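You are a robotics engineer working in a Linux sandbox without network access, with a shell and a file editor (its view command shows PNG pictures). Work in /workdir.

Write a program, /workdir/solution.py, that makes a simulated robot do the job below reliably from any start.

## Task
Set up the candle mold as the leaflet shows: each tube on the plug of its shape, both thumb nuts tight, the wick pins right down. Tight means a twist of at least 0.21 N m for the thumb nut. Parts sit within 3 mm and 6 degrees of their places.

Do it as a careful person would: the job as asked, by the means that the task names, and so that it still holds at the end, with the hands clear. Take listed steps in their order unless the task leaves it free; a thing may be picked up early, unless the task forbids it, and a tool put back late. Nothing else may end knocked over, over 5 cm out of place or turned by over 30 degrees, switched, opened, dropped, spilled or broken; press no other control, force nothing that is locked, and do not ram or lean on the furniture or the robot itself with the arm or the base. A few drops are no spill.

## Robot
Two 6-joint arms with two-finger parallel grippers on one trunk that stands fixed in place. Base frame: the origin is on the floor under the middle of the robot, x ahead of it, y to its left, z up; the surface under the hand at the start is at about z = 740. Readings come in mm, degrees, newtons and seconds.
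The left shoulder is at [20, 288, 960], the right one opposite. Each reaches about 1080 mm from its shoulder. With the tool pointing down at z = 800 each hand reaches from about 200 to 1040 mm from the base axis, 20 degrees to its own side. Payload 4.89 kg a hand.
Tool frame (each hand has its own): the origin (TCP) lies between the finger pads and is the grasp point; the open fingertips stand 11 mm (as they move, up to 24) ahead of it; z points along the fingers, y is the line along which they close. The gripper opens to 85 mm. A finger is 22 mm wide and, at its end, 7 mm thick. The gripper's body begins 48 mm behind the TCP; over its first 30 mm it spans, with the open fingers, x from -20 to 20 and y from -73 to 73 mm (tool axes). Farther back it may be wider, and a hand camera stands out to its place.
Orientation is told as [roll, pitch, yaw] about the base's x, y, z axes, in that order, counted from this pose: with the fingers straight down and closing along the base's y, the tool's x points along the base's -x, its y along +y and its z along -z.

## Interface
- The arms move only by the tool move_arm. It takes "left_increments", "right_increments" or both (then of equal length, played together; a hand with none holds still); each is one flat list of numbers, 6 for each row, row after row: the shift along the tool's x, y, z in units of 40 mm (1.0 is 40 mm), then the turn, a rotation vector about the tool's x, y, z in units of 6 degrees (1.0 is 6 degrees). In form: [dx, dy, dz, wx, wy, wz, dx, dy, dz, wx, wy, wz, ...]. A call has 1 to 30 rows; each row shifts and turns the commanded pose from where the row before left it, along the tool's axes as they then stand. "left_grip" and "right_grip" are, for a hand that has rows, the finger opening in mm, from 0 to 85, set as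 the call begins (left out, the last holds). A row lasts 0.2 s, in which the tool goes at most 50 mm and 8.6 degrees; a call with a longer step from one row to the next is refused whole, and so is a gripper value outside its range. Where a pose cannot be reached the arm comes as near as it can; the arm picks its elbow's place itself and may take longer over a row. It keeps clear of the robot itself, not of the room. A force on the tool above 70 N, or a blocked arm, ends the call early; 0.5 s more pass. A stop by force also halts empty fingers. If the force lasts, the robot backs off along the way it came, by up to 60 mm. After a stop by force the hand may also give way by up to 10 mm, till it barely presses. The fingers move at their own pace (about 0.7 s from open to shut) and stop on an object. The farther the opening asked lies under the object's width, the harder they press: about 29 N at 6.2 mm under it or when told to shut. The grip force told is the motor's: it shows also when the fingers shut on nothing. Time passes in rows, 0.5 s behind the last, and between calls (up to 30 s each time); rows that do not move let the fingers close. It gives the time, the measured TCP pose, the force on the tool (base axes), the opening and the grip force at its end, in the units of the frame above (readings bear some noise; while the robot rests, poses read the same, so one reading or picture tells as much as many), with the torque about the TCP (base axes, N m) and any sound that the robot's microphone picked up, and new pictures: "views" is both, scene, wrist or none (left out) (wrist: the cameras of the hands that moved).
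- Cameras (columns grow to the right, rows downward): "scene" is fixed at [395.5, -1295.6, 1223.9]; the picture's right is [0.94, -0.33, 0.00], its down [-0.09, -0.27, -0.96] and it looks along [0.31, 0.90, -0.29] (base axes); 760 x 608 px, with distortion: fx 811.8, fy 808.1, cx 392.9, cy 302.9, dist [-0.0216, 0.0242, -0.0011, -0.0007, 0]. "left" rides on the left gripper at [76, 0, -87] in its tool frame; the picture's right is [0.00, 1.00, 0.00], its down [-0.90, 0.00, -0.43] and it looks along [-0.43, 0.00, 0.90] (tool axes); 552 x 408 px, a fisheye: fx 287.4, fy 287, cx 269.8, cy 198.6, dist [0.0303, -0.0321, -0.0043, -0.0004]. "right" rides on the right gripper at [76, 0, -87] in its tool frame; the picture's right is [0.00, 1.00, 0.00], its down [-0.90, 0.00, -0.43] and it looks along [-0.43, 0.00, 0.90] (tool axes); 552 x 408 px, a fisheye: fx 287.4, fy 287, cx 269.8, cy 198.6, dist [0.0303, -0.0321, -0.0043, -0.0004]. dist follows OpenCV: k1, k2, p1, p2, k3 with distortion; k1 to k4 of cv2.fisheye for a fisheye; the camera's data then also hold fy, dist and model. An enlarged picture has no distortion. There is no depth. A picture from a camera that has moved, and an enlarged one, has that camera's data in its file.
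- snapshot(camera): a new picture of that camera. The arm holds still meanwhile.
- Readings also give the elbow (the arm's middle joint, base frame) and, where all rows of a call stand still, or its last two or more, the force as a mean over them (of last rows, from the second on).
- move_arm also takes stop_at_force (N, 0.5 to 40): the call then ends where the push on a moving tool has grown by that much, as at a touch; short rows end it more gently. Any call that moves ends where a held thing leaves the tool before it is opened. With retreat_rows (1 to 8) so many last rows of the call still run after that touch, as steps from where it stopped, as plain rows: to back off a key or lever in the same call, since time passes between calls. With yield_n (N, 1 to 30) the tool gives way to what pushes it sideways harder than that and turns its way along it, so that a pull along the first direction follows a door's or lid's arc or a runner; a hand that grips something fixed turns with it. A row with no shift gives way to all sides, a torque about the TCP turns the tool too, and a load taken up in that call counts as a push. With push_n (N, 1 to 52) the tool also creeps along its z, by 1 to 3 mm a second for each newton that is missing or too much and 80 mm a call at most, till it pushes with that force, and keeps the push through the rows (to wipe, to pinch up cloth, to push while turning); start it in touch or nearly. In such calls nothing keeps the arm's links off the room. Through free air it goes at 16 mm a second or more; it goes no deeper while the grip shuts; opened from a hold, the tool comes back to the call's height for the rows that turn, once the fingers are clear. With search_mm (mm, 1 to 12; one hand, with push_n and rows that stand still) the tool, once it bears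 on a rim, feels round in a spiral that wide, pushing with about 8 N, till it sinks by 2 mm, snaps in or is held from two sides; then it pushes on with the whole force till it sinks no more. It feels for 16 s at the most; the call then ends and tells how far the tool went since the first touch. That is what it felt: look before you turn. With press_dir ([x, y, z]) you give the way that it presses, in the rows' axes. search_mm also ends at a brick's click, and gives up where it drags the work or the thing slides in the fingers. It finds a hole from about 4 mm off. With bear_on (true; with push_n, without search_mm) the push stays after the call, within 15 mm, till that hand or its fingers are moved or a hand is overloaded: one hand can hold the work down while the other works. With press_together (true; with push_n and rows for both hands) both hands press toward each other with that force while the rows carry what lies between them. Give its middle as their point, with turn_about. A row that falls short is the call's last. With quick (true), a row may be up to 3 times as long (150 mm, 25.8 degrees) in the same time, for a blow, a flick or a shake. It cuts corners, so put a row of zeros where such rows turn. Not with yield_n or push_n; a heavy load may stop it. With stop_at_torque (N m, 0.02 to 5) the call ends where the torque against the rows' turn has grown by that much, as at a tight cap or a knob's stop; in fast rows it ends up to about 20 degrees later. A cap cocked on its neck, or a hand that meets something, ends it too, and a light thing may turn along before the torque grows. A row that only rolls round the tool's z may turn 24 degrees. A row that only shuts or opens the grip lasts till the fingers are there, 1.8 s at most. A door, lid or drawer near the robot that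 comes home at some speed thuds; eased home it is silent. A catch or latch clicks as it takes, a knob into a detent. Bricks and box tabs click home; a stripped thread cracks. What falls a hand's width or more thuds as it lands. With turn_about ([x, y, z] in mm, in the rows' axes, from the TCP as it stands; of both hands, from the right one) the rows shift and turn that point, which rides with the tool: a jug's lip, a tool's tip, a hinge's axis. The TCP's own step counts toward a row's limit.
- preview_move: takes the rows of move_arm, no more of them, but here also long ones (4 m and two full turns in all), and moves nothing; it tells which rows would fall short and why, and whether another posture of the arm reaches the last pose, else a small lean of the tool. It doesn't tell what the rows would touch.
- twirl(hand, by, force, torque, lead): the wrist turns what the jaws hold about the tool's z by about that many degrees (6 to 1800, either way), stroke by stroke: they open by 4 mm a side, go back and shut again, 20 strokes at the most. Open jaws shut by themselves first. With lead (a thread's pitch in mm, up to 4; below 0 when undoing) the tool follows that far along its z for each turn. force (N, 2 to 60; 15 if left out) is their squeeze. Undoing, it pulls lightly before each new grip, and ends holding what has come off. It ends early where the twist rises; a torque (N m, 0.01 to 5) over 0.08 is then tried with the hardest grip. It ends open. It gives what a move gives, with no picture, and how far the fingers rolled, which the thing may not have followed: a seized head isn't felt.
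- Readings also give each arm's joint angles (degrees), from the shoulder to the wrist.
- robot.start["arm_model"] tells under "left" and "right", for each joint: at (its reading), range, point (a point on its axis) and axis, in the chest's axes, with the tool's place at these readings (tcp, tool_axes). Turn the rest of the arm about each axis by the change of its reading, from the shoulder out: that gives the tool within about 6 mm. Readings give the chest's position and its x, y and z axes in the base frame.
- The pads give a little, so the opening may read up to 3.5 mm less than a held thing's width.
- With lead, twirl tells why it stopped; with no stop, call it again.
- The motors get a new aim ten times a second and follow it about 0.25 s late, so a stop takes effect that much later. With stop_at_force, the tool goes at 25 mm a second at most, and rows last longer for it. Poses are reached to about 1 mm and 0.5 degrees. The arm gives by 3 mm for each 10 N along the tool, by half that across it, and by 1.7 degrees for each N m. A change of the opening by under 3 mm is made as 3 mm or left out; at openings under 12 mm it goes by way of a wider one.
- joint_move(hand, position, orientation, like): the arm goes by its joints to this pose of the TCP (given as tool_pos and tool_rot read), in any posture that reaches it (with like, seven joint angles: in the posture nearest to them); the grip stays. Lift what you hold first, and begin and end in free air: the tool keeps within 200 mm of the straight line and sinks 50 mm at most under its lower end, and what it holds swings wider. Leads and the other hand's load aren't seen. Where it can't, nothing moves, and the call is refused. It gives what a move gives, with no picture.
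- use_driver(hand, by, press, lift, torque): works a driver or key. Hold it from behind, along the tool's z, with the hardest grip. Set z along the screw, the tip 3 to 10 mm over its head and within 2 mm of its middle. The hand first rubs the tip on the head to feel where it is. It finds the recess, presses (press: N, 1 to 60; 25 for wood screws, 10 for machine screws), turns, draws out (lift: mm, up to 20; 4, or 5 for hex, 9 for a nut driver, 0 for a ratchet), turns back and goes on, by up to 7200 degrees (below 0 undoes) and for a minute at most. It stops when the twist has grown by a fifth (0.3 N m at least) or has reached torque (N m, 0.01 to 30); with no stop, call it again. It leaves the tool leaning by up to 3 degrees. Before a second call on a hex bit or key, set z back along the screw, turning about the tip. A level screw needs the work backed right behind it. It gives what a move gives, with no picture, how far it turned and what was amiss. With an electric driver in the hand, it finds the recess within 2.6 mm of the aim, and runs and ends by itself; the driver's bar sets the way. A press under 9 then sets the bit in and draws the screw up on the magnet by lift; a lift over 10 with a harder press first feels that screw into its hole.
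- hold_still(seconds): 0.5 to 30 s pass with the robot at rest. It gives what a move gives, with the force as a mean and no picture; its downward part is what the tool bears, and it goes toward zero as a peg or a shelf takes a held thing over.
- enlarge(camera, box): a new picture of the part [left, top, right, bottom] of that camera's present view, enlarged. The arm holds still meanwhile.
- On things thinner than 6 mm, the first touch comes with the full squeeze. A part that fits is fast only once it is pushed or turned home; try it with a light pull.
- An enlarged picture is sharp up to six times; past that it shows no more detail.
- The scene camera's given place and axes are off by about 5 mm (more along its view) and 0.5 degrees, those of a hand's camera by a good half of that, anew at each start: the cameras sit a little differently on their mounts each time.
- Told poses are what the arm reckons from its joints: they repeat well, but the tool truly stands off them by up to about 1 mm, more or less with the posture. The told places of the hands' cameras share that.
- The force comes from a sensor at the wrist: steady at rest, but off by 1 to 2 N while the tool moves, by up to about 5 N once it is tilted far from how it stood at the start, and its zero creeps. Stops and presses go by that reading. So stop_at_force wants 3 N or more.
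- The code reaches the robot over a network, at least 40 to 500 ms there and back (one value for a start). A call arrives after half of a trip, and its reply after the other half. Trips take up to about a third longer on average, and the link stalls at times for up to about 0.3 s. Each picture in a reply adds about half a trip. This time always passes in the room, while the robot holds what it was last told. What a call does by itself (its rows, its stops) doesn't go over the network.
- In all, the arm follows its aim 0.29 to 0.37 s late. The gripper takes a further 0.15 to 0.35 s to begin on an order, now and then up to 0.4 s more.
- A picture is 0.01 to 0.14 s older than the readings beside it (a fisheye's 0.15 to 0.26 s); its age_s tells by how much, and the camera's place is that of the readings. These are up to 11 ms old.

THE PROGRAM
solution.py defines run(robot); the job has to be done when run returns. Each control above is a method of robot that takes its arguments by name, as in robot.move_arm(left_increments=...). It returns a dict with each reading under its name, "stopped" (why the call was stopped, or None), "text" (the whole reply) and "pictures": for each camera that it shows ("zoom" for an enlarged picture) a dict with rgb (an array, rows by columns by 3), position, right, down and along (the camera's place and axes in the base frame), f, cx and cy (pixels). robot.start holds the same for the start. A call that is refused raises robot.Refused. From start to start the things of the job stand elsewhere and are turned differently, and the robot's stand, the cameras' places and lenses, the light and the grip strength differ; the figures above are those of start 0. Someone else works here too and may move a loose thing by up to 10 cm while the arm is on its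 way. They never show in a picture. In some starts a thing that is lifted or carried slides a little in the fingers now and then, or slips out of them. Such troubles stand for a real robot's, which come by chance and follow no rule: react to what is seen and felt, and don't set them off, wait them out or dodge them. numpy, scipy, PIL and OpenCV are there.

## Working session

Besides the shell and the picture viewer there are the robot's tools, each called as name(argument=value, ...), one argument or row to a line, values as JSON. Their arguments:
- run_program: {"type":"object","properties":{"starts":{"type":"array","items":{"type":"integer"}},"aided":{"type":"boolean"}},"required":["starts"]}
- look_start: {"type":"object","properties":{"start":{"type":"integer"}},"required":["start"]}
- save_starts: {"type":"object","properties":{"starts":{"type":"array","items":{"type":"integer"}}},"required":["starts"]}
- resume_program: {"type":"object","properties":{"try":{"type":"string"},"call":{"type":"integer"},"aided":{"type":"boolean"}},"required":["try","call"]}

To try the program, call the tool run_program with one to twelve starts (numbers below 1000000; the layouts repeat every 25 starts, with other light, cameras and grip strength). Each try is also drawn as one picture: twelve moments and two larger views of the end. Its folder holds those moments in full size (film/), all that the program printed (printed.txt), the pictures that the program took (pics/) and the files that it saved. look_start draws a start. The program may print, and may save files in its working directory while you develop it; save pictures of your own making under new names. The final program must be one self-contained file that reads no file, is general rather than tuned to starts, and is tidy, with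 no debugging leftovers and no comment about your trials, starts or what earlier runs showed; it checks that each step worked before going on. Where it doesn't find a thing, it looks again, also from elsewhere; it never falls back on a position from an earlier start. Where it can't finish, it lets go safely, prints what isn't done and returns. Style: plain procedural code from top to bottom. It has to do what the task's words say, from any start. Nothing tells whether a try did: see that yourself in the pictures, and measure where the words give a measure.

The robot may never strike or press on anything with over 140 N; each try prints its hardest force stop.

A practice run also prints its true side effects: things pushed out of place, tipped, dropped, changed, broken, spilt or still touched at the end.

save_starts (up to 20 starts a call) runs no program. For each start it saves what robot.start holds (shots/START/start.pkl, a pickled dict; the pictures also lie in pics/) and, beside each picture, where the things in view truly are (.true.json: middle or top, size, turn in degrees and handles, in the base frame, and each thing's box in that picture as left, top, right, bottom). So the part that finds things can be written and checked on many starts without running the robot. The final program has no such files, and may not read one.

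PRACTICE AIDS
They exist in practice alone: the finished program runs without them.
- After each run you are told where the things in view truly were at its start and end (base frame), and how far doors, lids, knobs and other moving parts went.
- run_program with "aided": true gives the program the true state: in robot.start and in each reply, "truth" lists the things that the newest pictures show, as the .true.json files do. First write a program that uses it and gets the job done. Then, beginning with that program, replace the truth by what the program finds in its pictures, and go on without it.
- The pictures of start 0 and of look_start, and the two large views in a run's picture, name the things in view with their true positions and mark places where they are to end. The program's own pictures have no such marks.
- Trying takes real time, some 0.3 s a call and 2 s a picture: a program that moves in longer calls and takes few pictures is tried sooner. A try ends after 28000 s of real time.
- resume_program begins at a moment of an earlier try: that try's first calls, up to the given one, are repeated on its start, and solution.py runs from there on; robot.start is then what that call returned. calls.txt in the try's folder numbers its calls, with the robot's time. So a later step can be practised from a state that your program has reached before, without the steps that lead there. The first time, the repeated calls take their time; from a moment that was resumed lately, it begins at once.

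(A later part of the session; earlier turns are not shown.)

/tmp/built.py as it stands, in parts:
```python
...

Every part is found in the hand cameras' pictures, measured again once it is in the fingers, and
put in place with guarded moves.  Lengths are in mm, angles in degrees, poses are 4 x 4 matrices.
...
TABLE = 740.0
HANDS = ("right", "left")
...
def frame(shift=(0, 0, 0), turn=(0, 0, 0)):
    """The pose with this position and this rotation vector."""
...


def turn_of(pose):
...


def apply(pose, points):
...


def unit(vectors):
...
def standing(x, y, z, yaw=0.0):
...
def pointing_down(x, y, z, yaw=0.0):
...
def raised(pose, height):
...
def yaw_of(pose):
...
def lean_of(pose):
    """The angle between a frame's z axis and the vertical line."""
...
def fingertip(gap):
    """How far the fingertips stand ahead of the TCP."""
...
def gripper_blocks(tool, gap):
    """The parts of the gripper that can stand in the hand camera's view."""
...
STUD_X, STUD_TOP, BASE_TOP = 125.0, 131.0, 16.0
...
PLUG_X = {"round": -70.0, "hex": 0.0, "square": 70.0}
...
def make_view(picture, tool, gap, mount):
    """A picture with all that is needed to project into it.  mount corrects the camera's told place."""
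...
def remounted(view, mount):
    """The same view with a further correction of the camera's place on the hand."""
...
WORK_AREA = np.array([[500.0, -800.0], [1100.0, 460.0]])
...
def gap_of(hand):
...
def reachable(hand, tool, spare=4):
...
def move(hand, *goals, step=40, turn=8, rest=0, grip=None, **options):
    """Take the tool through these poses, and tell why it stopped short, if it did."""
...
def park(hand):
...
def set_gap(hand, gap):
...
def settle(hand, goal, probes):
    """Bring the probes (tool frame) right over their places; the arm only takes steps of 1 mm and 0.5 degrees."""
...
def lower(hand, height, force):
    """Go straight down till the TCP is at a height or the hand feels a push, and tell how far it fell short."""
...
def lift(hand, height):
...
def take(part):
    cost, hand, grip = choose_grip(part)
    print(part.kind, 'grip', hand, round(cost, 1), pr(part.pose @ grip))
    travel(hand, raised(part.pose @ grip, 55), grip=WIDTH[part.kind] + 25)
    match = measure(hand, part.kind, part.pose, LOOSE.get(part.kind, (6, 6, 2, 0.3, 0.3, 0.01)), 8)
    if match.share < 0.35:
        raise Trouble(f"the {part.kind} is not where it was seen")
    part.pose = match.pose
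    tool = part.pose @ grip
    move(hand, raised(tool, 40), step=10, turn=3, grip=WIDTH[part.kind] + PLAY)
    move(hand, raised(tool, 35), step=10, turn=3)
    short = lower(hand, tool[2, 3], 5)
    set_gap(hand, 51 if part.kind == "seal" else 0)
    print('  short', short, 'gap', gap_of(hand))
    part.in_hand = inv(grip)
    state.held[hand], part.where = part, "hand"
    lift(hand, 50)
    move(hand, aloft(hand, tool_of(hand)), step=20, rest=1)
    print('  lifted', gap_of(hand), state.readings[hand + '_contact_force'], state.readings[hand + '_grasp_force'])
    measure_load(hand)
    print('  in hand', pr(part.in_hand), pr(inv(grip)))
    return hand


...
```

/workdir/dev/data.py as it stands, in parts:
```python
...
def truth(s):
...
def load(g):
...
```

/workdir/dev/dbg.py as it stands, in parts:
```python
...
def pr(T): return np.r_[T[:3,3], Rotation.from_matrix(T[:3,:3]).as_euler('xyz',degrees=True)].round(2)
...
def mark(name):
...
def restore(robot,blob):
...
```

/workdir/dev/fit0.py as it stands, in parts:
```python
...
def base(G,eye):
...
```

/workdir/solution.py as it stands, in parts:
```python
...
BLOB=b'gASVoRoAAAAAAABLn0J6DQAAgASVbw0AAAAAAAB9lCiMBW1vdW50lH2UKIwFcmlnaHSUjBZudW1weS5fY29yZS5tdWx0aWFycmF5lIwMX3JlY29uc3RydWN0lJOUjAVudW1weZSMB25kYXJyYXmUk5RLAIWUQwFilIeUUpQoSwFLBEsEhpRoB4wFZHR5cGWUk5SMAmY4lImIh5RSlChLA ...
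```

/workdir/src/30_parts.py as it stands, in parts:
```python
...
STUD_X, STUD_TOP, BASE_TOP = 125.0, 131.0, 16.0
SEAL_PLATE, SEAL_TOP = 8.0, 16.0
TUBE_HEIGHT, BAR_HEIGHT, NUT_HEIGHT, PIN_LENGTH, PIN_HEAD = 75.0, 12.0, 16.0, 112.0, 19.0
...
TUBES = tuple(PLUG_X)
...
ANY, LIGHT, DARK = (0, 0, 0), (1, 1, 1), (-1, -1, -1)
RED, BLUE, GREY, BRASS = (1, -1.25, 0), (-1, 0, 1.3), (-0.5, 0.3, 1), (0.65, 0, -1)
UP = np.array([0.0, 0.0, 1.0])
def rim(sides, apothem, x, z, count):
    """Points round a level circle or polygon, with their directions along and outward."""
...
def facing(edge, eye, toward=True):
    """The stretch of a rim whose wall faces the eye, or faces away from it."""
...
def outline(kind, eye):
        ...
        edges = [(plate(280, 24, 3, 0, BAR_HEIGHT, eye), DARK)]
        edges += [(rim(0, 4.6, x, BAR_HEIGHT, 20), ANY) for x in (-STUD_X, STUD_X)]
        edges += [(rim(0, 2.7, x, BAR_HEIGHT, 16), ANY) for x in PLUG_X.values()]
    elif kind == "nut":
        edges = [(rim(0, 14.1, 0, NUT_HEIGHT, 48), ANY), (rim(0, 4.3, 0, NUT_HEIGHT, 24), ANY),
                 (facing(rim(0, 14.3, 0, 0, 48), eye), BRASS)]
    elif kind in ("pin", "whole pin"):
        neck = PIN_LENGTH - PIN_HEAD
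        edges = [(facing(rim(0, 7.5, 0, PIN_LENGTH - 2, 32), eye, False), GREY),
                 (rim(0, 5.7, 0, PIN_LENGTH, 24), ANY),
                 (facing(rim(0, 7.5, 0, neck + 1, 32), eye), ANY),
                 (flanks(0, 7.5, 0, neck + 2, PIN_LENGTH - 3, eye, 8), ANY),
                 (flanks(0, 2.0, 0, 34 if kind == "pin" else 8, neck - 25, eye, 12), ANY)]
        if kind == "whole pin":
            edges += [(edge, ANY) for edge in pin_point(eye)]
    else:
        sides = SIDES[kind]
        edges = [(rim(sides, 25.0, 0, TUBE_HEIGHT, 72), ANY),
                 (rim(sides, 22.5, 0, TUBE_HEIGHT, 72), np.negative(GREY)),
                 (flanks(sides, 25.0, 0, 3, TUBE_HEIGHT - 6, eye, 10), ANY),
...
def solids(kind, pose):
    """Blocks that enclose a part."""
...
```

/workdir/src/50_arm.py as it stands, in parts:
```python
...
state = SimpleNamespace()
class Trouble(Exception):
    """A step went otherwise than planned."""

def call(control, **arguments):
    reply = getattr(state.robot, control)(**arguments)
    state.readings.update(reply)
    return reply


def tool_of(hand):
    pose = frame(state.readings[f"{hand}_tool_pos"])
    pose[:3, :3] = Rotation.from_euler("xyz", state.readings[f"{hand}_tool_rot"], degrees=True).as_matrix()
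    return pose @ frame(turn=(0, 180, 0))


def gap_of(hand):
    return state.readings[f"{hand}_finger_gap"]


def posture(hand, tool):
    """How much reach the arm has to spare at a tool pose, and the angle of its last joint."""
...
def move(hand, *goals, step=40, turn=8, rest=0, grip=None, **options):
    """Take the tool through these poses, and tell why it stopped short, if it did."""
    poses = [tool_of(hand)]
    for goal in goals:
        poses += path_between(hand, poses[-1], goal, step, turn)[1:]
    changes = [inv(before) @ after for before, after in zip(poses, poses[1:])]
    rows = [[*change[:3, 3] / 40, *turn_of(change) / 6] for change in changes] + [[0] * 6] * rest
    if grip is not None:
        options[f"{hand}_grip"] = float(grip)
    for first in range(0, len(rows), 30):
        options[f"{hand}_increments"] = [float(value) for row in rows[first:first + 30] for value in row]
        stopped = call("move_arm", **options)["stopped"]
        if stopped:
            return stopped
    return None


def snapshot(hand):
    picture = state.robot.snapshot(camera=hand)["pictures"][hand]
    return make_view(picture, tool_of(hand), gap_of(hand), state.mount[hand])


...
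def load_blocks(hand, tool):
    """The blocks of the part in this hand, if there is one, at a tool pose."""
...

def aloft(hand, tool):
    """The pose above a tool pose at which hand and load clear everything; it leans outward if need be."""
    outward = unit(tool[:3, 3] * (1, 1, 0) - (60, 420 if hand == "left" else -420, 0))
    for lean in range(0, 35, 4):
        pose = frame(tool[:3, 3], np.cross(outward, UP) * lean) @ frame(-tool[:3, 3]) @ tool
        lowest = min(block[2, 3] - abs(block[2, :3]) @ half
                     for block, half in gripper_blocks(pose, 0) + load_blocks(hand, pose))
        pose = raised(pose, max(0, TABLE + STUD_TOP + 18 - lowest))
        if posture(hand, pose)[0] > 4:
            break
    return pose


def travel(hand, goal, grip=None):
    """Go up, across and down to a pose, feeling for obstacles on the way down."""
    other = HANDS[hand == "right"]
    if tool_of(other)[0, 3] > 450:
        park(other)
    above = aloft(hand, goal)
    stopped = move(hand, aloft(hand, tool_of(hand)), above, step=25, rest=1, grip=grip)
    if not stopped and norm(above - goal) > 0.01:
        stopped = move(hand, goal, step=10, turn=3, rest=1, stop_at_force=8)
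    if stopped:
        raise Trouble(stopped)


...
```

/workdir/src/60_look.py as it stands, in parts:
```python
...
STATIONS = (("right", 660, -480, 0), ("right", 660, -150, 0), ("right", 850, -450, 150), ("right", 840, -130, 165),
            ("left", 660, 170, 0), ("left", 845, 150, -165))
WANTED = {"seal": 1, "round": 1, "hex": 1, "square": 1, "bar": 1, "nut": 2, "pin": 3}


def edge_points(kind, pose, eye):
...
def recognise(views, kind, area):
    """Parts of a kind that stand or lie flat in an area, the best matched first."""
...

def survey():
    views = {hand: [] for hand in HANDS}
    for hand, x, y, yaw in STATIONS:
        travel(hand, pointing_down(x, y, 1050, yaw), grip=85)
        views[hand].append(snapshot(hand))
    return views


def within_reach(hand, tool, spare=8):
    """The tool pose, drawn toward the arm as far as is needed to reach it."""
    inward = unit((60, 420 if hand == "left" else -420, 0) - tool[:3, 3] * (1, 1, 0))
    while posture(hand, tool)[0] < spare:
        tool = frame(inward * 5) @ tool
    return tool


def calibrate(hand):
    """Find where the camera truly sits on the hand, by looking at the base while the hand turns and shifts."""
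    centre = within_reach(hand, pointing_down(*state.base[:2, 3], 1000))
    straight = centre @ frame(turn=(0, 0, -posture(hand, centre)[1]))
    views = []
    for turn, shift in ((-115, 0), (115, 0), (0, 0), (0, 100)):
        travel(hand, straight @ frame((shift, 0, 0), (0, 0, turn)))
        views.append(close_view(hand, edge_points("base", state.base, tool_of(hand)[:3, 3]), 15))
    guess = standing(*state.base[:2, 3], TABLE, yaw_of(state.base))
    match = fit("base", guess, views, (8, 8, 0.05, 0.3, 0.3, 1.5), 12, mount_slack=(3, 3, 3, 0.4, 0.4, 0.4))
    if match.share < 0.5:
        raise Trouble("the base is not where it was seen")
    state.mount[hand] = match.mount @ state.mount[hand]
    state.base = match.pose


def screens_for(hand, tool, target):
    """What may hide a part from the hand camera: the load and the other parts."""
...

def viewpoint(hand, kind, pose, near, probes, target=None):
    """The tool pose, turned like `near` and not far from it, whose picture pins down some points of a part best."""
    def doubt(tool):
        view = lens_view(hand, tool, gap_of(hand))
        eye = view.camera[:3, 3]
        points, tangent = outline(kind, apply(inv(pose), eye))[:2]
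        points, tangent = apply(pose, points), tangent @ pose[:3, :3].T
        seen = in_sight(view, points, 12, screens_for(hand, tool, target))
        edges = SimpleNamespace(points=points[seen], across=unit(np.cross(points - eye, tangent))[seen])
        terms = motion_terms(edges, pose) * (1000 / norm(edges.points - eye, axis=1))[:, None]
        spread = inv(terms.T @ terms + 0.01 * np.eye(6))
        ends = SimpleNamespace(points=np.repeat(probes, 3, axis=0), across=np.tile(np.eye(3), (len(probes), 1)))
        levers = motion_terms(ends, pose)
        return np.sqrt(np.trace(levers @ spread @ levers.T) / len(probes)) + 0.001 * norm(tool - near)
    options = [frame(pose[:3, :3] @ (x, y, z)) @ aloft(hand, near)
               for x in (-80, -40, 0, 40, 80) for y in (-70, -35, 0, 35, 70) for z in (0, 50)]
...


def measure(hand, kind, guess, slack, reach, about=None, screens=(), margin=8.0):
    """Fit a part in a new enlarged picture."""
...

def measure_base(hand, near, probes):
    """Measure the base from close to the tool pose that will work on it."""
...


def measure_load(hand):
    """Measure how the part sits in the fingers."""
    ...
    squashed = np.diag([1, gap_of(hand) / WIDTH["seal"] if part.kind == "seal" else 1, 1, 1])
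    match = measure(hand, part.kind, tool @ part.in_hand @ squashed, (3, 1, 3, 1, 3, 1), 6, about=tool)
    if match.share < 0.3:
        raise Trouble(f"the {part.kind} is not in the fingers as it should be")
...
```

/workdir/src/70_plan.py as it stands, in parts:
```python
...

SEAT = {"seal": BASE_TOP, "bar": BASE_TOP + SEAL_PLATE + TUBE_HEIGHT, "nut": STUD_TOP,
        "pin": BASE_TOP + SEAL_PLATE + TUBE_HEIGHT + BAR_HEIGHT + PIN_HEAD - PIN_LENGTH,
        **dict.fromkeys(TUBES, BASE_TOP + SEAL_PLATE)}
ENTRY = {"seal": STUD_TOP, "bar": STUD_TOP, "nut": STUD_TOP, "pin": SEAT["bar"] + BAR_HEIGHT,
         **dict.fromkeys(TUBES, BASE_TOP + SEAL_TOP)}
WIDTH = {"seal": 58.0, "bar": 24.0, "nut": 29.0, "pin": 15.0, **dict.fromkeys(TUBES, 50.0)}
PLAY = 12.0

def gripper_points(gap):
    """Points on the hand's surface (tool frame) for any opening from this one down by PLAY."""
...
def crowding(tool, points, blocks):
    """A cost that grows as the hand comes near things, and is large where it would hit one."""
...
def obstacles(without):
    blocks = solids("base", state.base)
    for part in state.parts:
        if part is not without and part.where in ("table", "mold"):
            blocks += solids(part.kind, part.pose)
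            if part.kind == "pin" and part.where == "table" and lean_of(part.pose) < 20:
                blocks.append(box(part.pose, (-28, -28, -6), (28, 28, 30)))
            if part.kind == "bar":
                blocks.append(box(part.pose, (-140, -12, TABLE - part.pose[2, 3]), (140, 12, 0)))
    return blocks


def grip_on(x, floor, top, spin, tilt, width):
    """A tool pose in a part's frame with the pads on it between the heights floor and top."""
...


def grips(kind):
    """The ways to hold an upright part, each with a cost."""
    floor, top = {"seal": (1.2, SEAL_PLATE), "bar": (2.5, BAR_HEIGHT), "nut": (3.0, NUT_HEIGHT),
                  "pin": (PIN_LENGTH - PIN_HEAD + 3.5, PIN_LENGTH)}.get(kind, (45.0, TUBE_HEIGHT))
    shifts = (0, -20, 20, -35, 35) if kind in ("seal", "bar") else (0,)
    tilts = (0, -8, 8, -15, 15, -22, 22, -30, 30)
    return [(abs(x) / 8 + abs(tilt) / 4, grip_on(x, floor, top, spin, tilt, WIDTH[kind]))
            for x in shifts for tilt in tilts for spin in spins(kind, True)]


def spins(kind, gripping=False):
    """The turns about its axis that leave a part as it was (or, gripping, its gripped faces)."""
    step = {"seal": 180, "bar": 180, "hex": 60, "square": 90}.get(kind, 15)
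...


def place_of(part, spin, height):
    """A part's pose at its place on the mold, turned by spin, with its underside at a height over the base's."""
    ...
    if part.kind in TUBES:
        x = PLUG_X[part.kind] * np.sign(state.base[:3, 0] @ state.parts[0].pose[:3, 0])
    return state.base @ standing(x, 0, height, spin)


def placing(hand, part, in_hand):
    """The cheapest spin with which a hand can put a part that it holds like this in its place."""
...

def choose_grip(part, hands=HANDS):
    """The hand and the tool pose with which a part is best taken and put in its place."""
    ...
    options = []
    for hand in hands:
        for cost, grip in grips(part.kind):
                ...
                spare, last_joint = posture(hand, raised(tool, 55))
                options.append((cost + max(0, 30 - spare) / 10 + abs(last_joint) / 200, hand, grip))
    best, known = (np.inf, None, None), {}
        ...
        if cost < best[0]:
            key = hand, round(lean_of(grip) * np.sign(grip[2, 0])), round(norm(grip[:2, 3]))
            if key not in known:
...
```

View /workdir/v/s.jpg

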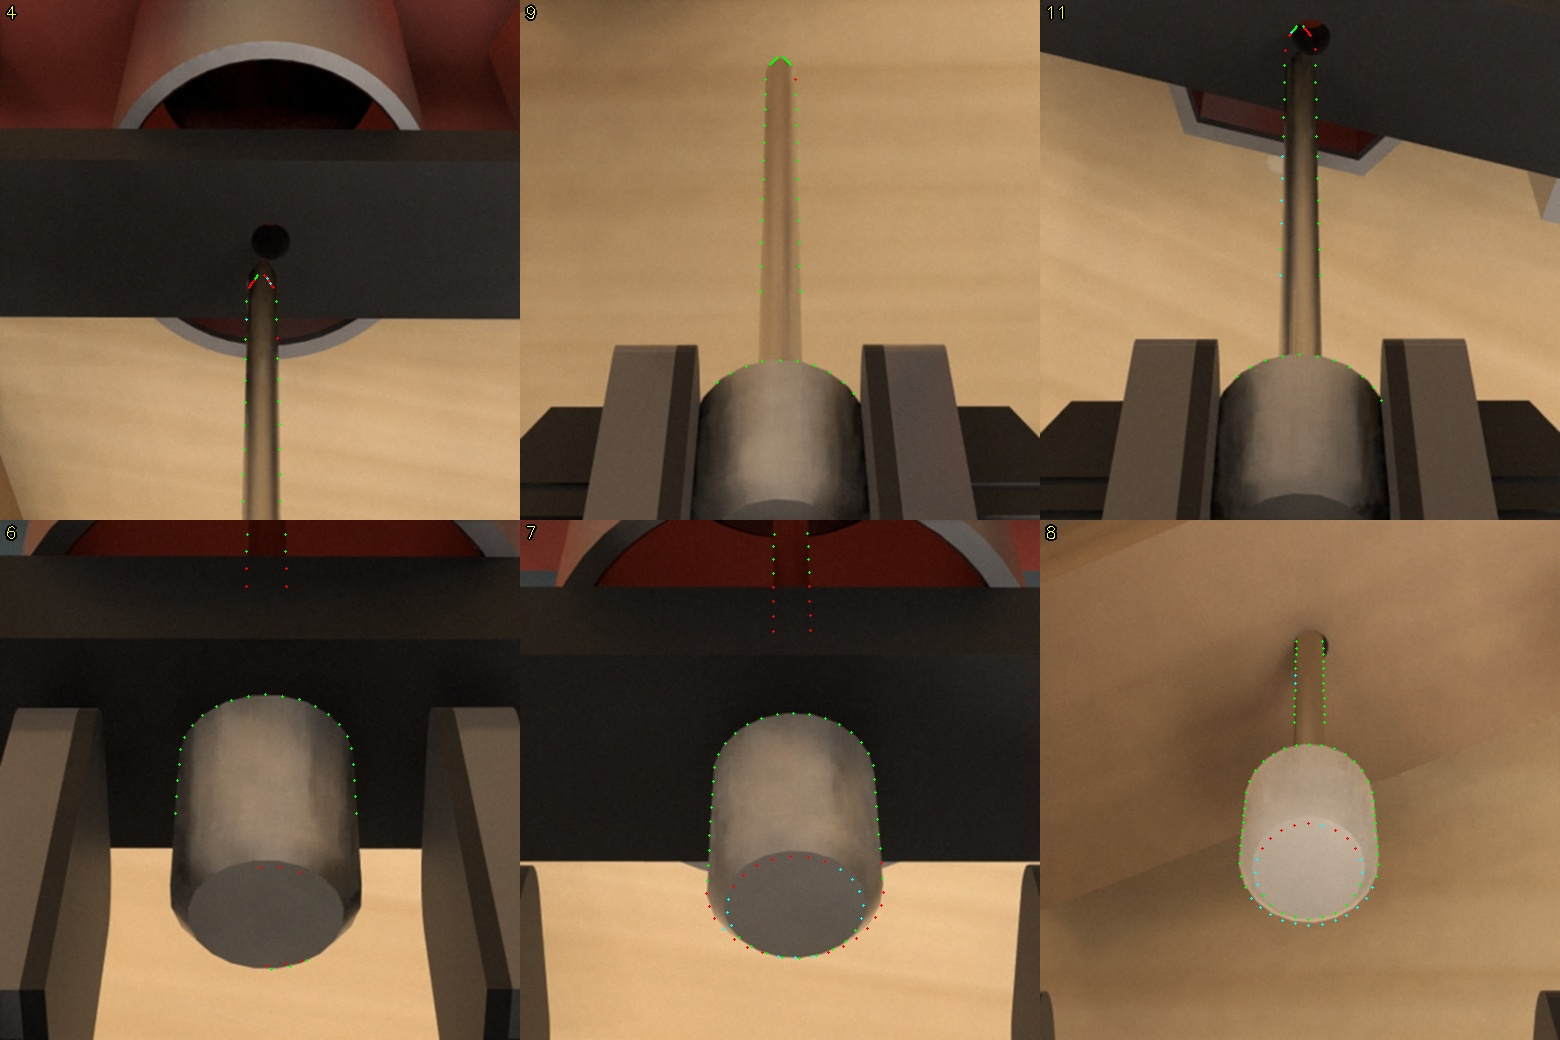

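```bash
cd /workdir; python3 - <<'E'
p='src/30_parts.py';s=open(p).read()
s=s.replace('''(facing(rim(0, 7.5, 0, PIN_LENGTH - 2, 32), eye, False), GREY),
                 (rim(0, 5.7, 0, PIN_LENGTH, 24), ANY),''','''(facing(rim(0, 7.5, 0, PIN_LENGTH - 3, 32), eye, False), GREY),
                 (rim(0, 6.1, 0, PIN_LENGTH, 24), ANY),''')
s=s.replace('neck + 2, PIN_LENGTH - 3, eye, 8)','neck + 2, PIN_LENGTH - 4, eye, 8)')
open(p,'w').write(s)

p='src/50_arm.py';s=open(p).read()
a=s.index('def aloft(');b=s.index('def travel(')
s=s[:a]+'''def outward_of(hand, tool):
    """The level direction in which the arm stretches to a tool pose."""
    return unit(tool[:3, 3] * (1, 1, 0) - (60, 420 if hand == "left" else -420, 0))


def leaned(hand, tool, lean):
    """The tool pose with its wrist leaned toward the arm, which lets it reach farther."""
    return frame(tool[:3, 3], np.cross(outward_of(hand, tool), UP) * lean) @ frame(-tool[:3, 3]) @ tool


def aloft(hand, tool):
    """The pose above a tool pose at which hand and load clear everything; it leans if need be."""
    for lean in range(0, 35, 4):
        pose = leaned(hand, tool, lean)
        lowest = min(block[2, 3] - abs(block[2, :3]) @ half
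                     for block, half in gripper_blocks(pose, 0) + load_blocks(hand, pose))
        pose = raised(pose, max(0, TABLE + STUD_TOP + 18 - lowest))
        if posture(hand, pose)[0] > 4:
            break
    return pose


'''+s[b:]
s=s.replace('''def call(control, **arguments):
    reply = getattr(state.robot, control)(**arguments)
    state.readings.update(reply)
    return reply
''','''def call(control, **arguments):
    reply = getattr(state.robot, control)(**arguments)
    state.readings.update(reply)
    return reply


def play(hand, rows, **options):
    """Play rows of shifts (mm) and turns (degrees), and tell why the arm stopped short, if it did."""
    for first in range(0, len(rows), 30):
        options[f"{hand}_increments"] = (np.array(rows[first:first + 30]) / (40, 40, 40, 6, 6, 6)).ravel().tolist()
        stopped = call("move_arm", **options)["stopped"]
        if stopped:
            return stopped
    return None
''')
a=s.index('    rows = [[*change');b=s.index('def snapshot(')
s=s[:a]+'''    if grip is not None:
        options[f"{hand}_grip"] = float(grip)
    return play(hand, [[*change[:3, 3], *turn_of(change)] for change in changes] + [[0] * 6] * rest, **options)


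'''+s[b:]
open(p,'w').write(s)

p='src/60_look.py';s=open(p).read()
s=s.replace('''WANTED = {"seal": 1, "round": 1, "hex": 1, "square": 1, "bar": 1, "nut": 2, "pin": 3}
''','''LEAST_SHARE = {"base": 0.55, "seal": 0.33, "bar": 0.45, "nut": 0.45, "pin": 0.35, **dict.fromkeys(TUBES, 0.44)}
''')
a=s.index('def survey():');b=s.index('def calibrate(')
s=s[:a]+'''def within_reach(hand, tool, spare=8):
    """The tool pose, drawn toward the arm as far as is needed to reach it."""
    while posture(hand, tool)[0] < spare:
        tool = frame(outward_of(hand, tool) * -5) @ tool
    return tool


def survey():
    """Pictures of the whole work area; each survey looks from other places than the one before."""
    shift = frame(((0, 0, 0), (-50, 60, 30), (30, -70, 0), (-110, -40, 60))[state.surveys % 4])
    state.surveys += 1
    views = {hand: [] for hand in HANDS}
    for hand, x, y, yaw in STATIONS:
        station = within_reach(hand, shift @ pointing_down(x, y, 1050, yaw))
        travel(hand, station, grip=None if state.held[hand] else 85)
        views[hand].append(snapshot(hand))
        views[hand][-1].screens += load_blocks(hand, tool_of(hand))
    return views


'''+s[b:]
a=s.index('def measure_base(');b=s.index('def measure_load(')
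s=s[:a]+'''def measure_target(hand, target, near, probes):
    """Measure the base, or the bar on it, from close to the tool pose that will work on it."""
    travel(hand, viewpoint(hand, target.kind, target.pose, near, probes, target))
    match = measure(hand, target.kind, target.pose, (4, 4, 2, 0.3, 0.3, 1.5), 8,
                    screens=screens_for(hand, tool_of(hand), target))
    if match.share < 0.45:
        state.stale = True
        raise Trouble(f"the {target.kind} is not where it was seen")
    shift_mold(match.pose @ inv(target.pose))


'''+s[b:]
s=s.replace('''    match = measure(hand, part.kind, tool @ part.in_hand @ squashed, (3, 1, 3, 1, 3, 1), 6, about=tool)
''','''    kind = "whole pin" if part.kind == "pin" else part.kind
    match = measure(hand, kind, tool @ part.in_hand @ squashed, (3, 1, 3, 1, 3, 1), 6, about=tool)
''')
s=s.replace('state.base[:2, 3]','state.base.pose[:2, 3]').replace('edge_points("base", state.base,','edge_points("base", state.base.pose,').replace('yaw_of(state.base)','yaw_of(state.base.pose)').replace('    state.base = match.pose\n','    state.base.pose = match.pose\n')
s=s.replace('''    for part in state.parts:
        if part is not target and part.where == "mold":
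            blocks += solids(part.kind, part.pose)
    return [(pose, half + 1) for pose, half in blocks]
''','''    for part in state.parts:
        if part is not target and part.where == "mold" and (target is state.base or part.order > target.order):
            blocks += solids(part.kind, part.pose)
    return [(pose, half + 1) for pose, half in blocks]


def shift_mold(shift):
    for part in (state.base, *state.parts):
        if part.where == "mold":
            part.pose = shift @ part.pose
''')
s=s.replace('(target is state.base or part.order > target.order)','part.order > target.order').replace('if part is not target and part.where == "mold" and part.order','if part.where == "mold" and part.order')
s=s.replace('near, probes, target=None):','near, probes, target):')
s+='''

def find_parts():
    """Survey the table and bring the places of the base and of all loose parts up to date."""
    views = survey()
    bases = recognise(views["right"] + views["left"], "base", WORK_AREA)
    if not bases or bases[0].share < LEAST_SHARE["base"]:
        raise Trouble("the base is not to be seen")
    flip = bases[0].pose[:3, 0] @ state.base.pose[:3, 0] < 0
    shift_mold(bases[0].pose @ frame(turn=(0, 0, 180 * flip)) @ inv(state.base.pose))
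    for hand in reversed(HANDS):
        if hand not in state.calibrated:
            calibrate(hand)
            state.calibrated.add(hand)
            views[hand] = [remounted(view, state.mount[hand]) for view in views[hand]]
    for kind in dict.fromkeys(part.kind for part in state.parts):
        loose = [part for part in state.parts if part.kind == kind and part.where in ("table", "lost")]
        matches = recognise(views["right"] + views["left"], kind, WORK_AREA) if loose else []
        poses = [match.pose for match in matches if match.share > LEAST_SHARE[kind]]
        for part in loose:
            part.where = "table" if poses else "lost"
            part.pose = poses.pop(0) if poses else part.pose
    state.stale = False
'''
open(p,'w').write(s)

p='src/70_plan.py';s=open(p).read()
s=s.replace('solids("base", state.base)','solids("base", state.base.pose)')
a=s.index('def grips(');b=s.index('def spins(')
s=s[:a]+'''def grips(kind):
    """The ways to hold an upright part, each with a cost."""
    floor, top = GRIP_ZONE[kind]
    shifts = (0, -20, 20, -35, 35) if kind in ("seal", "bar") else (0,)
    tilts = (0, -8, -15, -22, -30) if kind == "pin" else (0, -8, 8, -15, 15, -22, 22, -30, 30)
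    return [(abs(x) / 8 + abs(tilt) / 4, grip_on(x, floor, top, spin, tilt, WIDTH[kind]))
            for x in shifts for tilt in tilts for spin in spins(kind)]


'''+s[b:]
s=s.replace('''def spins(kind, gripping=False):
    """The turns about its axis that leave a part as it was (or, gripping, its gripped faces)."""''','''def spins(kind):
    """The turns about its axis that leave a part's gripped faces as they were."""''')
s=s.replace('PLAY = 12.0','''GRIP_ZONE = {"seal": (1.2, SEAL_PLATE), "bar": (2.5, BAR_HEIGHT), "nut": (3.0, NUT_HEIGHT),
             "pin": (PIN_LENGTH - PIN_HEAD + 3, PIN_LENGTH), **dict.fromkeys(TUBES, (45.0, TUBE_HEIGHT))}
PLAY = 12.0''')
s=s.replace('"nut": STUD_TOP,\n        "pin": BASE','"nut": 118.0,\n        "pin": BASE')
s=s.replace('''np.sign(state.base[:3, 0] @ state.parts[0].pose[:3, 0])
    return state.base @ standing(x, 0, height, spin)''','''np.sign(state.base.pose[:3, 0] @ state.parts[0].pose[:3, 0])
    return state.base.pose @ standing(x, 0, height, spin)''')
open(p,'w').write(s)
E
python3 - <<'E'
import sys;sys.path.insert(0,'/workdir/dev')
from data import *
load(globals())
print(inv(grip_on(0,96,112,0,8,15))[:3,3],inv(grip_on(0,96,112,0,-8,15))[:3,3])
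E
```

```text
[-14.47   0.   120.37] [ 14.47   0.   120.37]
```

```bash
cd /workdir; python3 - <<'E'
p='src/70_plan.py';s=open(p).read()
a=s.index('def grip_on(');b=s.index('def spins(')
s=s[:a]+'''def grip_on(kind, x, spin, tilt, roll=0):
    """A tool pose in an upright part's frame, with the pads on the part's grip zone."""
    (floor, top), width = GRIP_ZONE[kind], WIDTH[kind]
    pose = pointing_down(0, 0, 0, spin) @ frame(turn=(roll, tilt, 0))
    tip_height = floor + 9 * abs(pose[2, 0]) + 0.4 * width * abs(pose[2, 1])
    middle = np.array([x, 0, min((floor + top) / 2, floor + 15)])
    pose[:3, 3] = middle + pose[:3, 2] * ((middle[2] - tip_height) / -pose[2, 2] - fingertip(width))
    return pose


def grips(kind):
    """The ways to hold an upright part, each with a cost."""
    shifts, rolls = ((0, -20, 20, -35, 35), (0, -4, 4)) if kind in ("seal", "bar") else ((0,), (0,))
    tilts = (0, -8, -15, -22, -30) if kind == "pin" else (0, -8, 8, -15, 15, -22, 22, -30, 30)
    return [(abs(x) / 8 + abs(tilt) / 4 + 3 * abs(roll), grip_on(kind, x, spin, tilt, roll))
            for x in shifts for tilt in tilts for roll in rolls for spin in spins(kind)]


'''+s[b:]
s=s.replace('"nut": (3.0, NUT_HEIGHT)','"nut": (4.5, NUT_HEIGHT)')
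s=s.replace('''                options.append((cost + max(0, 30 - spare) / 10 + abs(last_joint) / 200, hand, grip))''','''                cost_of_failures = sum(15 for failed in part.failed if similar(grip, failed))
                options.append((cost + cost_of_failures + max(0, 30 - spare) / 10 + abs(last_joint) / 200, hand, grip))''')
s=s.replace('''def choose_grip(part, hands=HANDS):''','''def similar(grip, other):
    return norm(grip[:3, 3] - other[:3, 3]) < 12 and abs(grip[:3, 1] @ other[:3, 1]) > 0.9


def choose_grip(part):''').replace('for hand in hands:','for hand in HANDS:')
s=s.replace('''key = hand, round(lean_of(grip) * np.sign(grip[2, 0])), round(norm(grip[:2, 3]))''','''key = hand, *inv(grip)[:3, 2:].round(2).flat''')
s+='''

def choose_swing(nut):
    """The hand, its pose at the start of a stroke (about the nut's foot) and the stroke that turn a nut best."""
    points, blocks = gripper_points(WIDTH["nut"] + PLAY), obstacles(nut)
    foot, options = standing(*nut.pose[:3, 3]), []
    for hand in HANDS:
        middle = posture(hand, pointing_down(*nut.pose[:3, 3]))[1]
        for tilt in (0, -8, -15, -22, -30):
            for half in range(10, 121 if tilt else 151, 10):
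                ends = [grip_on("nut", 0, middle + side * half, tilt) for side in (1, -1)]
                if not all(reachable(hand, raised(foot @ end, 12)) and crowding(foot @ end, points, blocks) < 100
                           for end in ends):
                    break
                options.append((half + 2 * tilt + posture(hand, foot @ ends[0])[0] / 100, hand, ends[0], 2 * half))
    if not options:
        raise Trouble("a nut is out of reach")
    return max(options, key=lambda option: option[0])[1:]
'''
open(p,'w').write(s)
p='src/60_look.py';s=open(p).read()
s=s.replace('(3, 1, 3, 1, 3, 1), 6, about=tool)','(3, 1, 3, 2, 3, 1), 6, about=tool)')
open(p,'w').write(s)
E
cat > src/80_job.py <<'E'


# ---------------------------------------------------------------- taking parts and putting them in place

LOOSE = {"seal": (6, 6, 5, 4, 2, 2), "bar": (8, 6, 5, 2, 2, 2), "hex": (6, 6, 2, 0.3, 0.3, 4),
         "square": (6, 6, 2, 0.3, 0.3, 4), "pin": (6, 6, 2, 1, 1, 0.01)}
NUDGES = ((0, 0), (0, 0), (0.9, 0), (-0.9, 0), (0, 0.9), (0, -0.9))


def holds(hand, kind):
    return abs(gap_of(hand) - WIDTH[kind]) < (16 if kind == "seal" else 3.5)


def take(part):
    cost, hand, grip = choose_grip(part)
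    if hand is None:
        part.where = "lost"
        raise Trouble(f"the {part.kind} is out of reach")
    print(part.kind, 'grip', hand, round(cost, 1), pr(part.pose @ grip))  # DEBUG
    width = WIDTH[part.kind]
    travel(hand, raised(part.pose @ grip, 55), grip=width + 25)
    match = measure(hand, part.kind, part.pose, LOOSE.get(part.kind, (6, 6, 2, 0.3, 0.3, 0.01)), 8,
                    screens=screens_for(hand, tool_of(hand), None))
    if match.share < 0.4:
        part.where = "lost"
        raise Trouble(f"the {part.kind} is not where it was seen")
    part.pose = match.pose
    tool = part.pose @ grip
    move(hand, raised(tool, 38), step=10, turn=3, grip=width + PLAY, rest=1)
    blocked = lower(hand, tool[2, 3], 5) > 2.5
    if not blocked:
        set_gap(hand, 0)
    if blocked or not holds(hand, part.kind):
        part.failed.append(grip)
        set_gap(hand, width + PLAY)
        raise Trouble(f"the fingers did not close on the {part.kind}")
    part.in_hand, part.hand, part.where = inv(grip), hand, "hand"
    state.held[hand] = part
    lift(hand, 50)
    travel(hand, aloft(hand, tool_of(hand)))
    measure_load(hand)
    print('  in hand', pr(part.in_hand), pr(inv(grip)))  # DEBUG


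def release(hand):
    part, state.held[hand] = state.held[hand], None
    set_gap(hand, WIDTH[part.kind] + PLAY)
    lift(hand, 40)


def put(part, nudge):
    """Lower the held part onto its place and let go of it there."""
    hand, kind = part.hand, part.kind
    spin = placing(hand, part, part.in_hand)[1]
    if spin is None:
        raise Trouble(f"the place of the {kind} is out of reach")
    probes = np.array([(-STUD_X, 0, 0), (STUD_X, 0, 0)] if kind in ("seal", "bar") else [(0, 0, 0)], float)

    def tool_at(height):
        return frame((*nudge, 0)) @ place_of(part, spin, height) @ inv(part.in_hand)

    hover = ENTRY[kind] + 8
    target = next(other for other in state.parts if other.kind == "bar") if kind == "pin" else state.base
    measure_target(hand, target, tool_at(hover), apply(place_of(part, spin, hover), probes))
    # A pin's point is only seen well beside the dark bar.
    aside = unit(tool_at(hover)[:3, 0] * (-1, -1, 0)) * (28 if kind == "pin" else 0)
    travel(hand, within_reach(hand, frame(aside) @ tool_at(hover), 3))
    measure_load(hand)
    settle(hand, tool_at(hover), apply(part.in_hand, probes))
    print('  hover', pr(inv(state.base.pose) @ tool_of(hand) @ part.in_hand))  # DEBUG
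    seated = tool_at(SEAT[kind])[2, 3]
    if lower(hand, seated - 3, 5) > 5:
        move(hand, rest=15, push_n=9, yield_n=2)
    print('  touch', pr(inv(state.base.pose) @ tool_of(hand) @ part.in_hand))  # DEBUG
    if tool_of(hand)[2, 3] > seated + 4:
        move(hand, tool_at(hover), step=8, turn=3)
        raise Trouble(f"the {kind} did not go down")
    part.pose, part.where = place_of(part, spin, SEAT[kind]), "mold"
    release(hand)


def inspect(part):
    """Look whether a part that was let go sits in its place."""
    hand = part.hand
    slack = (0.5, 0.5, 5, 0.5, 0.5, 0.01) if part.kind in ("pin", "nut") else (2, 2, 4, 3, 2, 2)
    match = measure(hand, part.kind, part.pose, slack, 6, screens=screens_for(hand, tool_of(hand), part))
    offset = inv(part.pose) @ match.pose
    if match.share < 0.35:
        part.where = "lost"
    elif norm(offset[:3, 3]) > 3 or lean_of(offset) > (1.5 if part.kind in ("seal", "bar") else 4):
        part.pose, part.where = match.pose, "table"
    if part.where != "mold":
        raise Trouble(f"the {part.kind} does not sit in its place")


def recover():
    """After a trouble: note what has left the fingers, and lift the hands clear."""
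    for hand in HANDS:
        part = state.held[hand]
        if part and not holds(hand, part.kind):
            part.where, state.held[hand] = "lost", None
        move(hand, aloft(hand, tool_of(hand)), step=10, turn=3)


def install(part):
    nudges = iter(NUDGES)
    for _ in range(8):
        try:
            if state.stale or part.where == "lost":
                find_parts()
            if part.where == "table":
                take(part)
            if part.where == "hand":
                put(part, next(nudges, (0, 0)))
                inspect(part)
                return
        except Trouble as trouble:
            print('  TROUBLE', trouble)  # DEBUG
            recover()
    raise Trouble(f"the {part.kind} could not be put in its place")


# ---------------------------------------------------------------- the thumb nuts

PITCH, NUT_SEAT = 1.25, SEAT["bar"] + BAR_HEIGHT
SNUG, TIGHT = 0.12, 0.3


def swing(hand, grip, angle, step, **options):
    """Turn the hand clockwise about the axis of the nut that it holds by this grip."""
    nut, count = inv(grip), int(np.ceil(abs(angle) / step))
    if lean_of(grip) > 1:
        options["turn_about"] = nut[:3, 3].tolist()
    return play(hand, [[0, 0, 0, *nut[:3, 2].round(6) * -angle / count]] * count, **options)


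def measure_nut(hand, nut):
    """Measure a nut on its stud, and tell how far it is from the bar."""
    match = measure(hand, "nut", nut.pose, (3, 3, 3, 0.3, 0.3, 0.01), 5, margin=10)
    if match.share < 0.4:
        state.stale = True
        raise Trouble("a nut is not where it was seen")
    nut.pose = match.pose
    return nut.pose[2, 3] - state.base.pose[2, 3] - NUT_SEAT


def screw(nut, torque, clearance=None):
    """Screw a nut down till it resists with a torque or is that near the bar; tell about how far it was turned."""
    hand, grip, stroke = choose_swing(nut)
    fastest = 24 if lean_of(grip) < 1 else 8
    travel(hand, aloft(hand, standing(*nut.pose[:3, 3]) @ grip), grip=WIDTH["nut"] + PLAY)
    turned = 0.0
    for _ in range(int(3000 / stroke) + 4):
        left_over = measure_nut(hand, nut)
        if clearance and left_over < clearance + 0.4:
            break
        start = standing(*nut.pose[:3, 3]) @ grip
        if tool_of(hand)[2, 3] > start[2, 3] + 8:
            move(hand, raised(start, 22), step=10, turn=3)
        settle(hand, start, inv(grip)[None, :3, 3])
        set_gap(hand, 0)
        angle = min(stroke, (left_over - clearance) / PITCH * 360) if clearance else stroke
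        before = tool_of(hand)
        stopped = swing(hand, grip, angle, min(fastest, 24 if torque < TIGHT else 10), yield_n=3, stop_at_torque=torque)
        angle = (turn_of(before @ inv(tool_of(hand)))[2] + 20) % 360 - 20
        turned += angle
        print(f'  left {left_over:.2f} stroke {angle:.0f}', state.readings[hand + '_torque'], state.readings[hand + '_contact_force'], stopped)  # DEBUG
        set_gap(hand, WIDTH["nut"] + 9)
        if stopped and "torque" in stopped and left_over - angle / 360 * PITCH < 2:
            break
        swing(hand, grip, -angle, fastest)
    else:
        raise Trouble("a nut does not come down")
    lift(hand, 25)
    return turned


def clamp(first, second):
    """Tighten the nuts by turns, so that the bar stays level."""
    screw(first, SNUG, clearance=2)
    screw(second, SNUG)
    screw(first, TIGHT)
    for nut in (second, first, second, first):
        if screw(nut, TIGHT) < 30:
            return


# ---------------------------------------------------------------- the job

def begin(robot):
    state.robot, state.readings = robot, dict(robot.start)
    state.mount = {hand: np.eye(4) for hand in HANDS}
    state.held = dict.fromkeys(HANDS)
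    state.lens = {hand: make_view(robot.start["pictures"][hand], tool_of(hand), 85, np.eye(4)) for hand in HANDS}
    state.calibrated, state.surveys, state.stale = set(), 0, True
    state.base = SimpleNamespace(kind="base", order=0, where="mold", pose=np.eye(4))
    places = [("seal", 0), *((tube, 0) for tube in TUBES), ("bar", 0), ("nut", -STUD_X), ("nut", STUD_X),
              *(("pin", x) for x in PLUG_X.values())]
    state.parts = [SimpleNamespace(kind=kind, order=order, slot=slot, where="lost", pose=np.eye(4), failed=[])
                   for order, (kind, slot) in enumerate(places, 1)]
E
python3 - <<'E'
p='/workdir/src/60_look.py';s=open(p).read()
s=s.replace('if part.where == "mold" and part.order > target.order:','if part.where == "mold" and part is not target and (target is None or part.order > target.order):')
open(p,'w').write(s)
E
cat > dev/e1.py <<'E'
@guarded
def run(robot):
    if BLOB: restore(robot,BLOB)
    else: begin(robot)
    nuts=[p for p in state.parts if p.kind=='nut']
    for part in state.parts:
        if part.kind=='pin' and not getattr(state,'tight',0):
            mark('clamp');clamp(*nuts);state.tight=1
        if part.where=='mold': continue
        mark(part.kind)
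        install(part)
    mark('end')
    for h in HANDS: park(h)
    print('ALL DONE')
E
cat > dev/t_plan.py <<'E'
import sys,time;sys.path.insert(0,'/workdir/dev')
from data import *
load(globals())
H={'base':65.5,'seal':8,'bar':6,'nut':8,'pin':56,'round':37.5,'hex':37.5,'square':37.5}
def setup(s,flip=0):
    T=truth(s)
    begin(SimpleNamespace(start=pickle.load(open(f'/workdir/shots/{s}/start.pkl','rb'))))
    def pose(t): return standing(t['centre'][0],t['centre'][1],max(740,t['centre'][2]-H[t['kind']]),t['yaw'])
    for p in [state.base]+state.parts:
        t=[t for t in T if t['kind']==p.kind][0];T.remove(t);p.pose=pose(t)
        if p.kind!='base': p.where='table'
if __name__=='__main__':
  for s in eval(sys.argv[1]):
    setup(s);out=[];t0=time.time()
    for p in state.parts:
        c,h,g=choose_grip(p)
        if h is None: out.append(f'{p.kind}:NONE');spin=0
        else:
            out.append(f'{p.kind[:3]}:{h[0]}{c:.0f}/t{lean_of(g):.0f}');spin=placing(h,p,inv(g))[1]
        p.pose=place_of(p,spin,SEAT[p.kind]);p.where='mold'
        if p.kind=='nut':
            h,g,st=choose_swing(p);out.append(f'[{h[0]} t{lean_of(g):.0f} {st}]')
    print(s,' '.join(out),f'{time.time()-t0:.0f}s')
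E
python3 dev/t_plan.py "range(25)"
```

```text
0 sea:r4/t0 rou:l1/t0 hex:l0/t0 squ:l5/t15 bar:r3/t0 nut:r0/t0 [l t0 300] nut:r0/t0 [r t0 300] pin:r4/t0 pin:r4/t0 pin:r5/t8 1s
1 sea:r4/t0 rou:l2/t8 hex:r5/t15 squ:l3/t8 bar:r3/t0 nut:r0/t0 [r t0 300] nut:r0/t0 [l t0 300] pin:r3/t0 pin:r3/t0 pin:r3/t0 2s
2 sea:r4/t0 rou:l0/t0 hex:l0/t0 squ:l3/t8 bar:r3/t0 nut:r0/t0 [r t0 300] nut:r0/t0 [r t0 300] pin:r5/t8 pin:r5/t0 pin:r5/t0 2s
3 sea:r4/t0 rou:l0/t0 hex:l0/t0 squ:r4/t15 bar:r3/t0 nut:r0/t0 [r t0 300] nut:r0/t0 [r t0 300] pin:r5/t8 pin:r3/t0 pin:r3/t0 2s
4 sea:r8/t0 rou:l0/t0 hex:l0/t0 squ:l0/t0 bar:r3/t0 nut:r2/t0 [r t0 300] nut:l0/t0 [r t0 300] pin:r4/t0 pin:r3/t0 pin:r3/t0 1s
5 sea:r3/t0 rou:l0/t0 hex:r0/t0 squ:r0/t0 bar:r3/t0 nut:r0/t0 [r t0 300] nut:r0/t0 [r t0 300] pin:r3/t0 pin:r3/t0 pin:r3/t0 1s
6 sea:r3/t0 rou:l0/t0 hex:r0/t0 squ:l0/t0 bar:r3/t0 nut:r0/t0 [r t0 300] nut:r0/t0 [r t0 300] pin:r5/t8 pin:r4/t0 pin:r3/t0 2s
7 sea:r4/t0 rou:l0/t0 hex:l1/t0 squ:l6/t22 bar:r3/t0 nut:r1/t0 [l t0 300] nut:r0/t0 [r t0 300] pin:r3/t0 pin:r3/t0 pin:r3/t0 1s
8 sea:r3/t0 rou:l0/t0 hex:r0/t0 squ:l0/t0 bar:r9/t15 nut:r0/t0 [r t0 300] nut:r0/t0 [r t0 300] pin:r7/t15 pin:r5/t8 pin:r5/t0 2s
9 sea:r219/t4 rou:l0/t0 hex:l3/t8 squ:l1/t0 bar:r3/t0 nut:r0/t0 [r t0 300] nut:r2/t8 [r t0 300] pin:r5/t8 pin:r3/t0 pin:r3/t0 2s
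10 sea:r4/t0 rou:l0/t0 hex:l0/t0 squ:l2/t0 bar:r3/t0 nut:r0/t0 [l t0 300] nut:r0/t0 [r t0 300] pin:r5/t8 pin:r4/t0 pin:r3/t0 1s
11 sea:r3/t0 rou:l0/t0 hex:l0/t0 squ:l0/t0 bar:r3/t0 nut:r0/t0 [r t0 300] nut:r0/t0 [r t0 300] pin:r4/t0 pin:r3/t0 pin:r3/t0 2s
12 sea:r4/t0 rou:l0/t0 hex:r0/t0 squ:l1/t0 bar:r3/t0 nut:r0/t0 [r t0 300] nut:r0/t0 [r t0 300] pin:r5/t8 pin:r5/t8 pin:r5/t8 1s
13 sea:r4/t0 rou:l0/t0 hex:l0/t0 squ:l0/t0 bar:r3/t0 nut:r0/t0 [r t0 300] nut:r0/t0 [r t0 300] pin:r7/t15 pin:r5/t8 pin:r4/t0 1s
14 sea:r4/t0 rou:l0/t0 hex:l0/t0 squ:l4/t15 bar:r3/t0 nut:r0/t0 [r t0 300] nut:r2/t8 [l t0 300] pin:r5/t8 pin:r4/t0 pin:r4/t0 1s
15 sea:r4/t0 rou:l0/t0 hex:l0/t0 squ:l2/t8 bar:r3/t0 nut:r0/t0 [r t0 300] nut:r4/t15 [r t15 80] pin:r5/t8 pin:r3/t0 pin:r6/t8 1s
16 sea:r4/t0 rou:l0/t0 hex:l0/t0 squ:l3/t8 bar:r3/t0 nut:r0/t0 [r t0 300] nut:r0/t0 [r t0 300] pin:r5/t0 pin:r5/t0 pin:r5/t8 1s
17 sea:r4/t0 rou:l0/t0 hex:l2/t0 squ:l2/t8 bar:r3/t0 nut:r0/t0 [l t0 300] nut:r0/t0 [r t0 300] pin:r6/t8 pin:r5/t8 pin:r5/t0 1s
18 sea:r4/t0 rou:l0/t0 hex:r0/t0 squ:l0/t0 bar:r3/t0 nut:r0/t0 [r t0 300] nut:r0/t0 [r t0 300] pin:r4/t0 pin:r3/t0 pin:r3/t0 2s
19 sea:r4/t0 rou:l0/t0 hex:l0/t0 squ:l0/t0 bar:r3/t0 nut:l1/t0 [l t0 300] nut:r0/t0 [r t0 300] pin:l3/t0 pin:r3/t0 pin:r3/t0 2s
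20 sea:r6/t0 rou:l0/t0 hex:r1/t0 squ:r4/t8 bar:r3/t0 nut:r0/t0 [r t0 300] nut:r0/t0 [r t0 300] pin:r4/t0 pin:r3/t0 pin:r3/t0 2s
21 sea:r4/t0 rou:l0/t0 hex:r0/t0 squ:l0/t0 bar:r3/t0 nut:l0/t0 [l t0 300] nut:r0/t0 [r t0 300] pin:r5/t8 pin:r4/t0 pin:r3/t0 2s
22 sea:r4/t0 rou:l0/t0 hex:r4/t8 squ:l2/t0 bar:r3/t0 nut:r0/t0 [r t0 300] nut:r0/t0 [r t0 300] pin:r5/t8 pin:r5/t0 pin:r3/t0 1s
23 sea:r7/t0 rou:l0/t0 hex:l0/t0 squ:l3/t8 bar:r3/t0 nut:r0/t0 [r t0 300] nut:r0/t0 [l t0 300] pin:r5/t8 pin:r5/t8 pin:r5/t8 1s
24 sea:r4/t0 rou:l0/t0 hex:r0/t0 squ:l2/t8 bar:r3/t0 nut:r0/t0 [l t0 300] nut:r0/t0 [l t0 300] pin:r3/t0 pin:r3/t0 pin:r3/t0 1s
```

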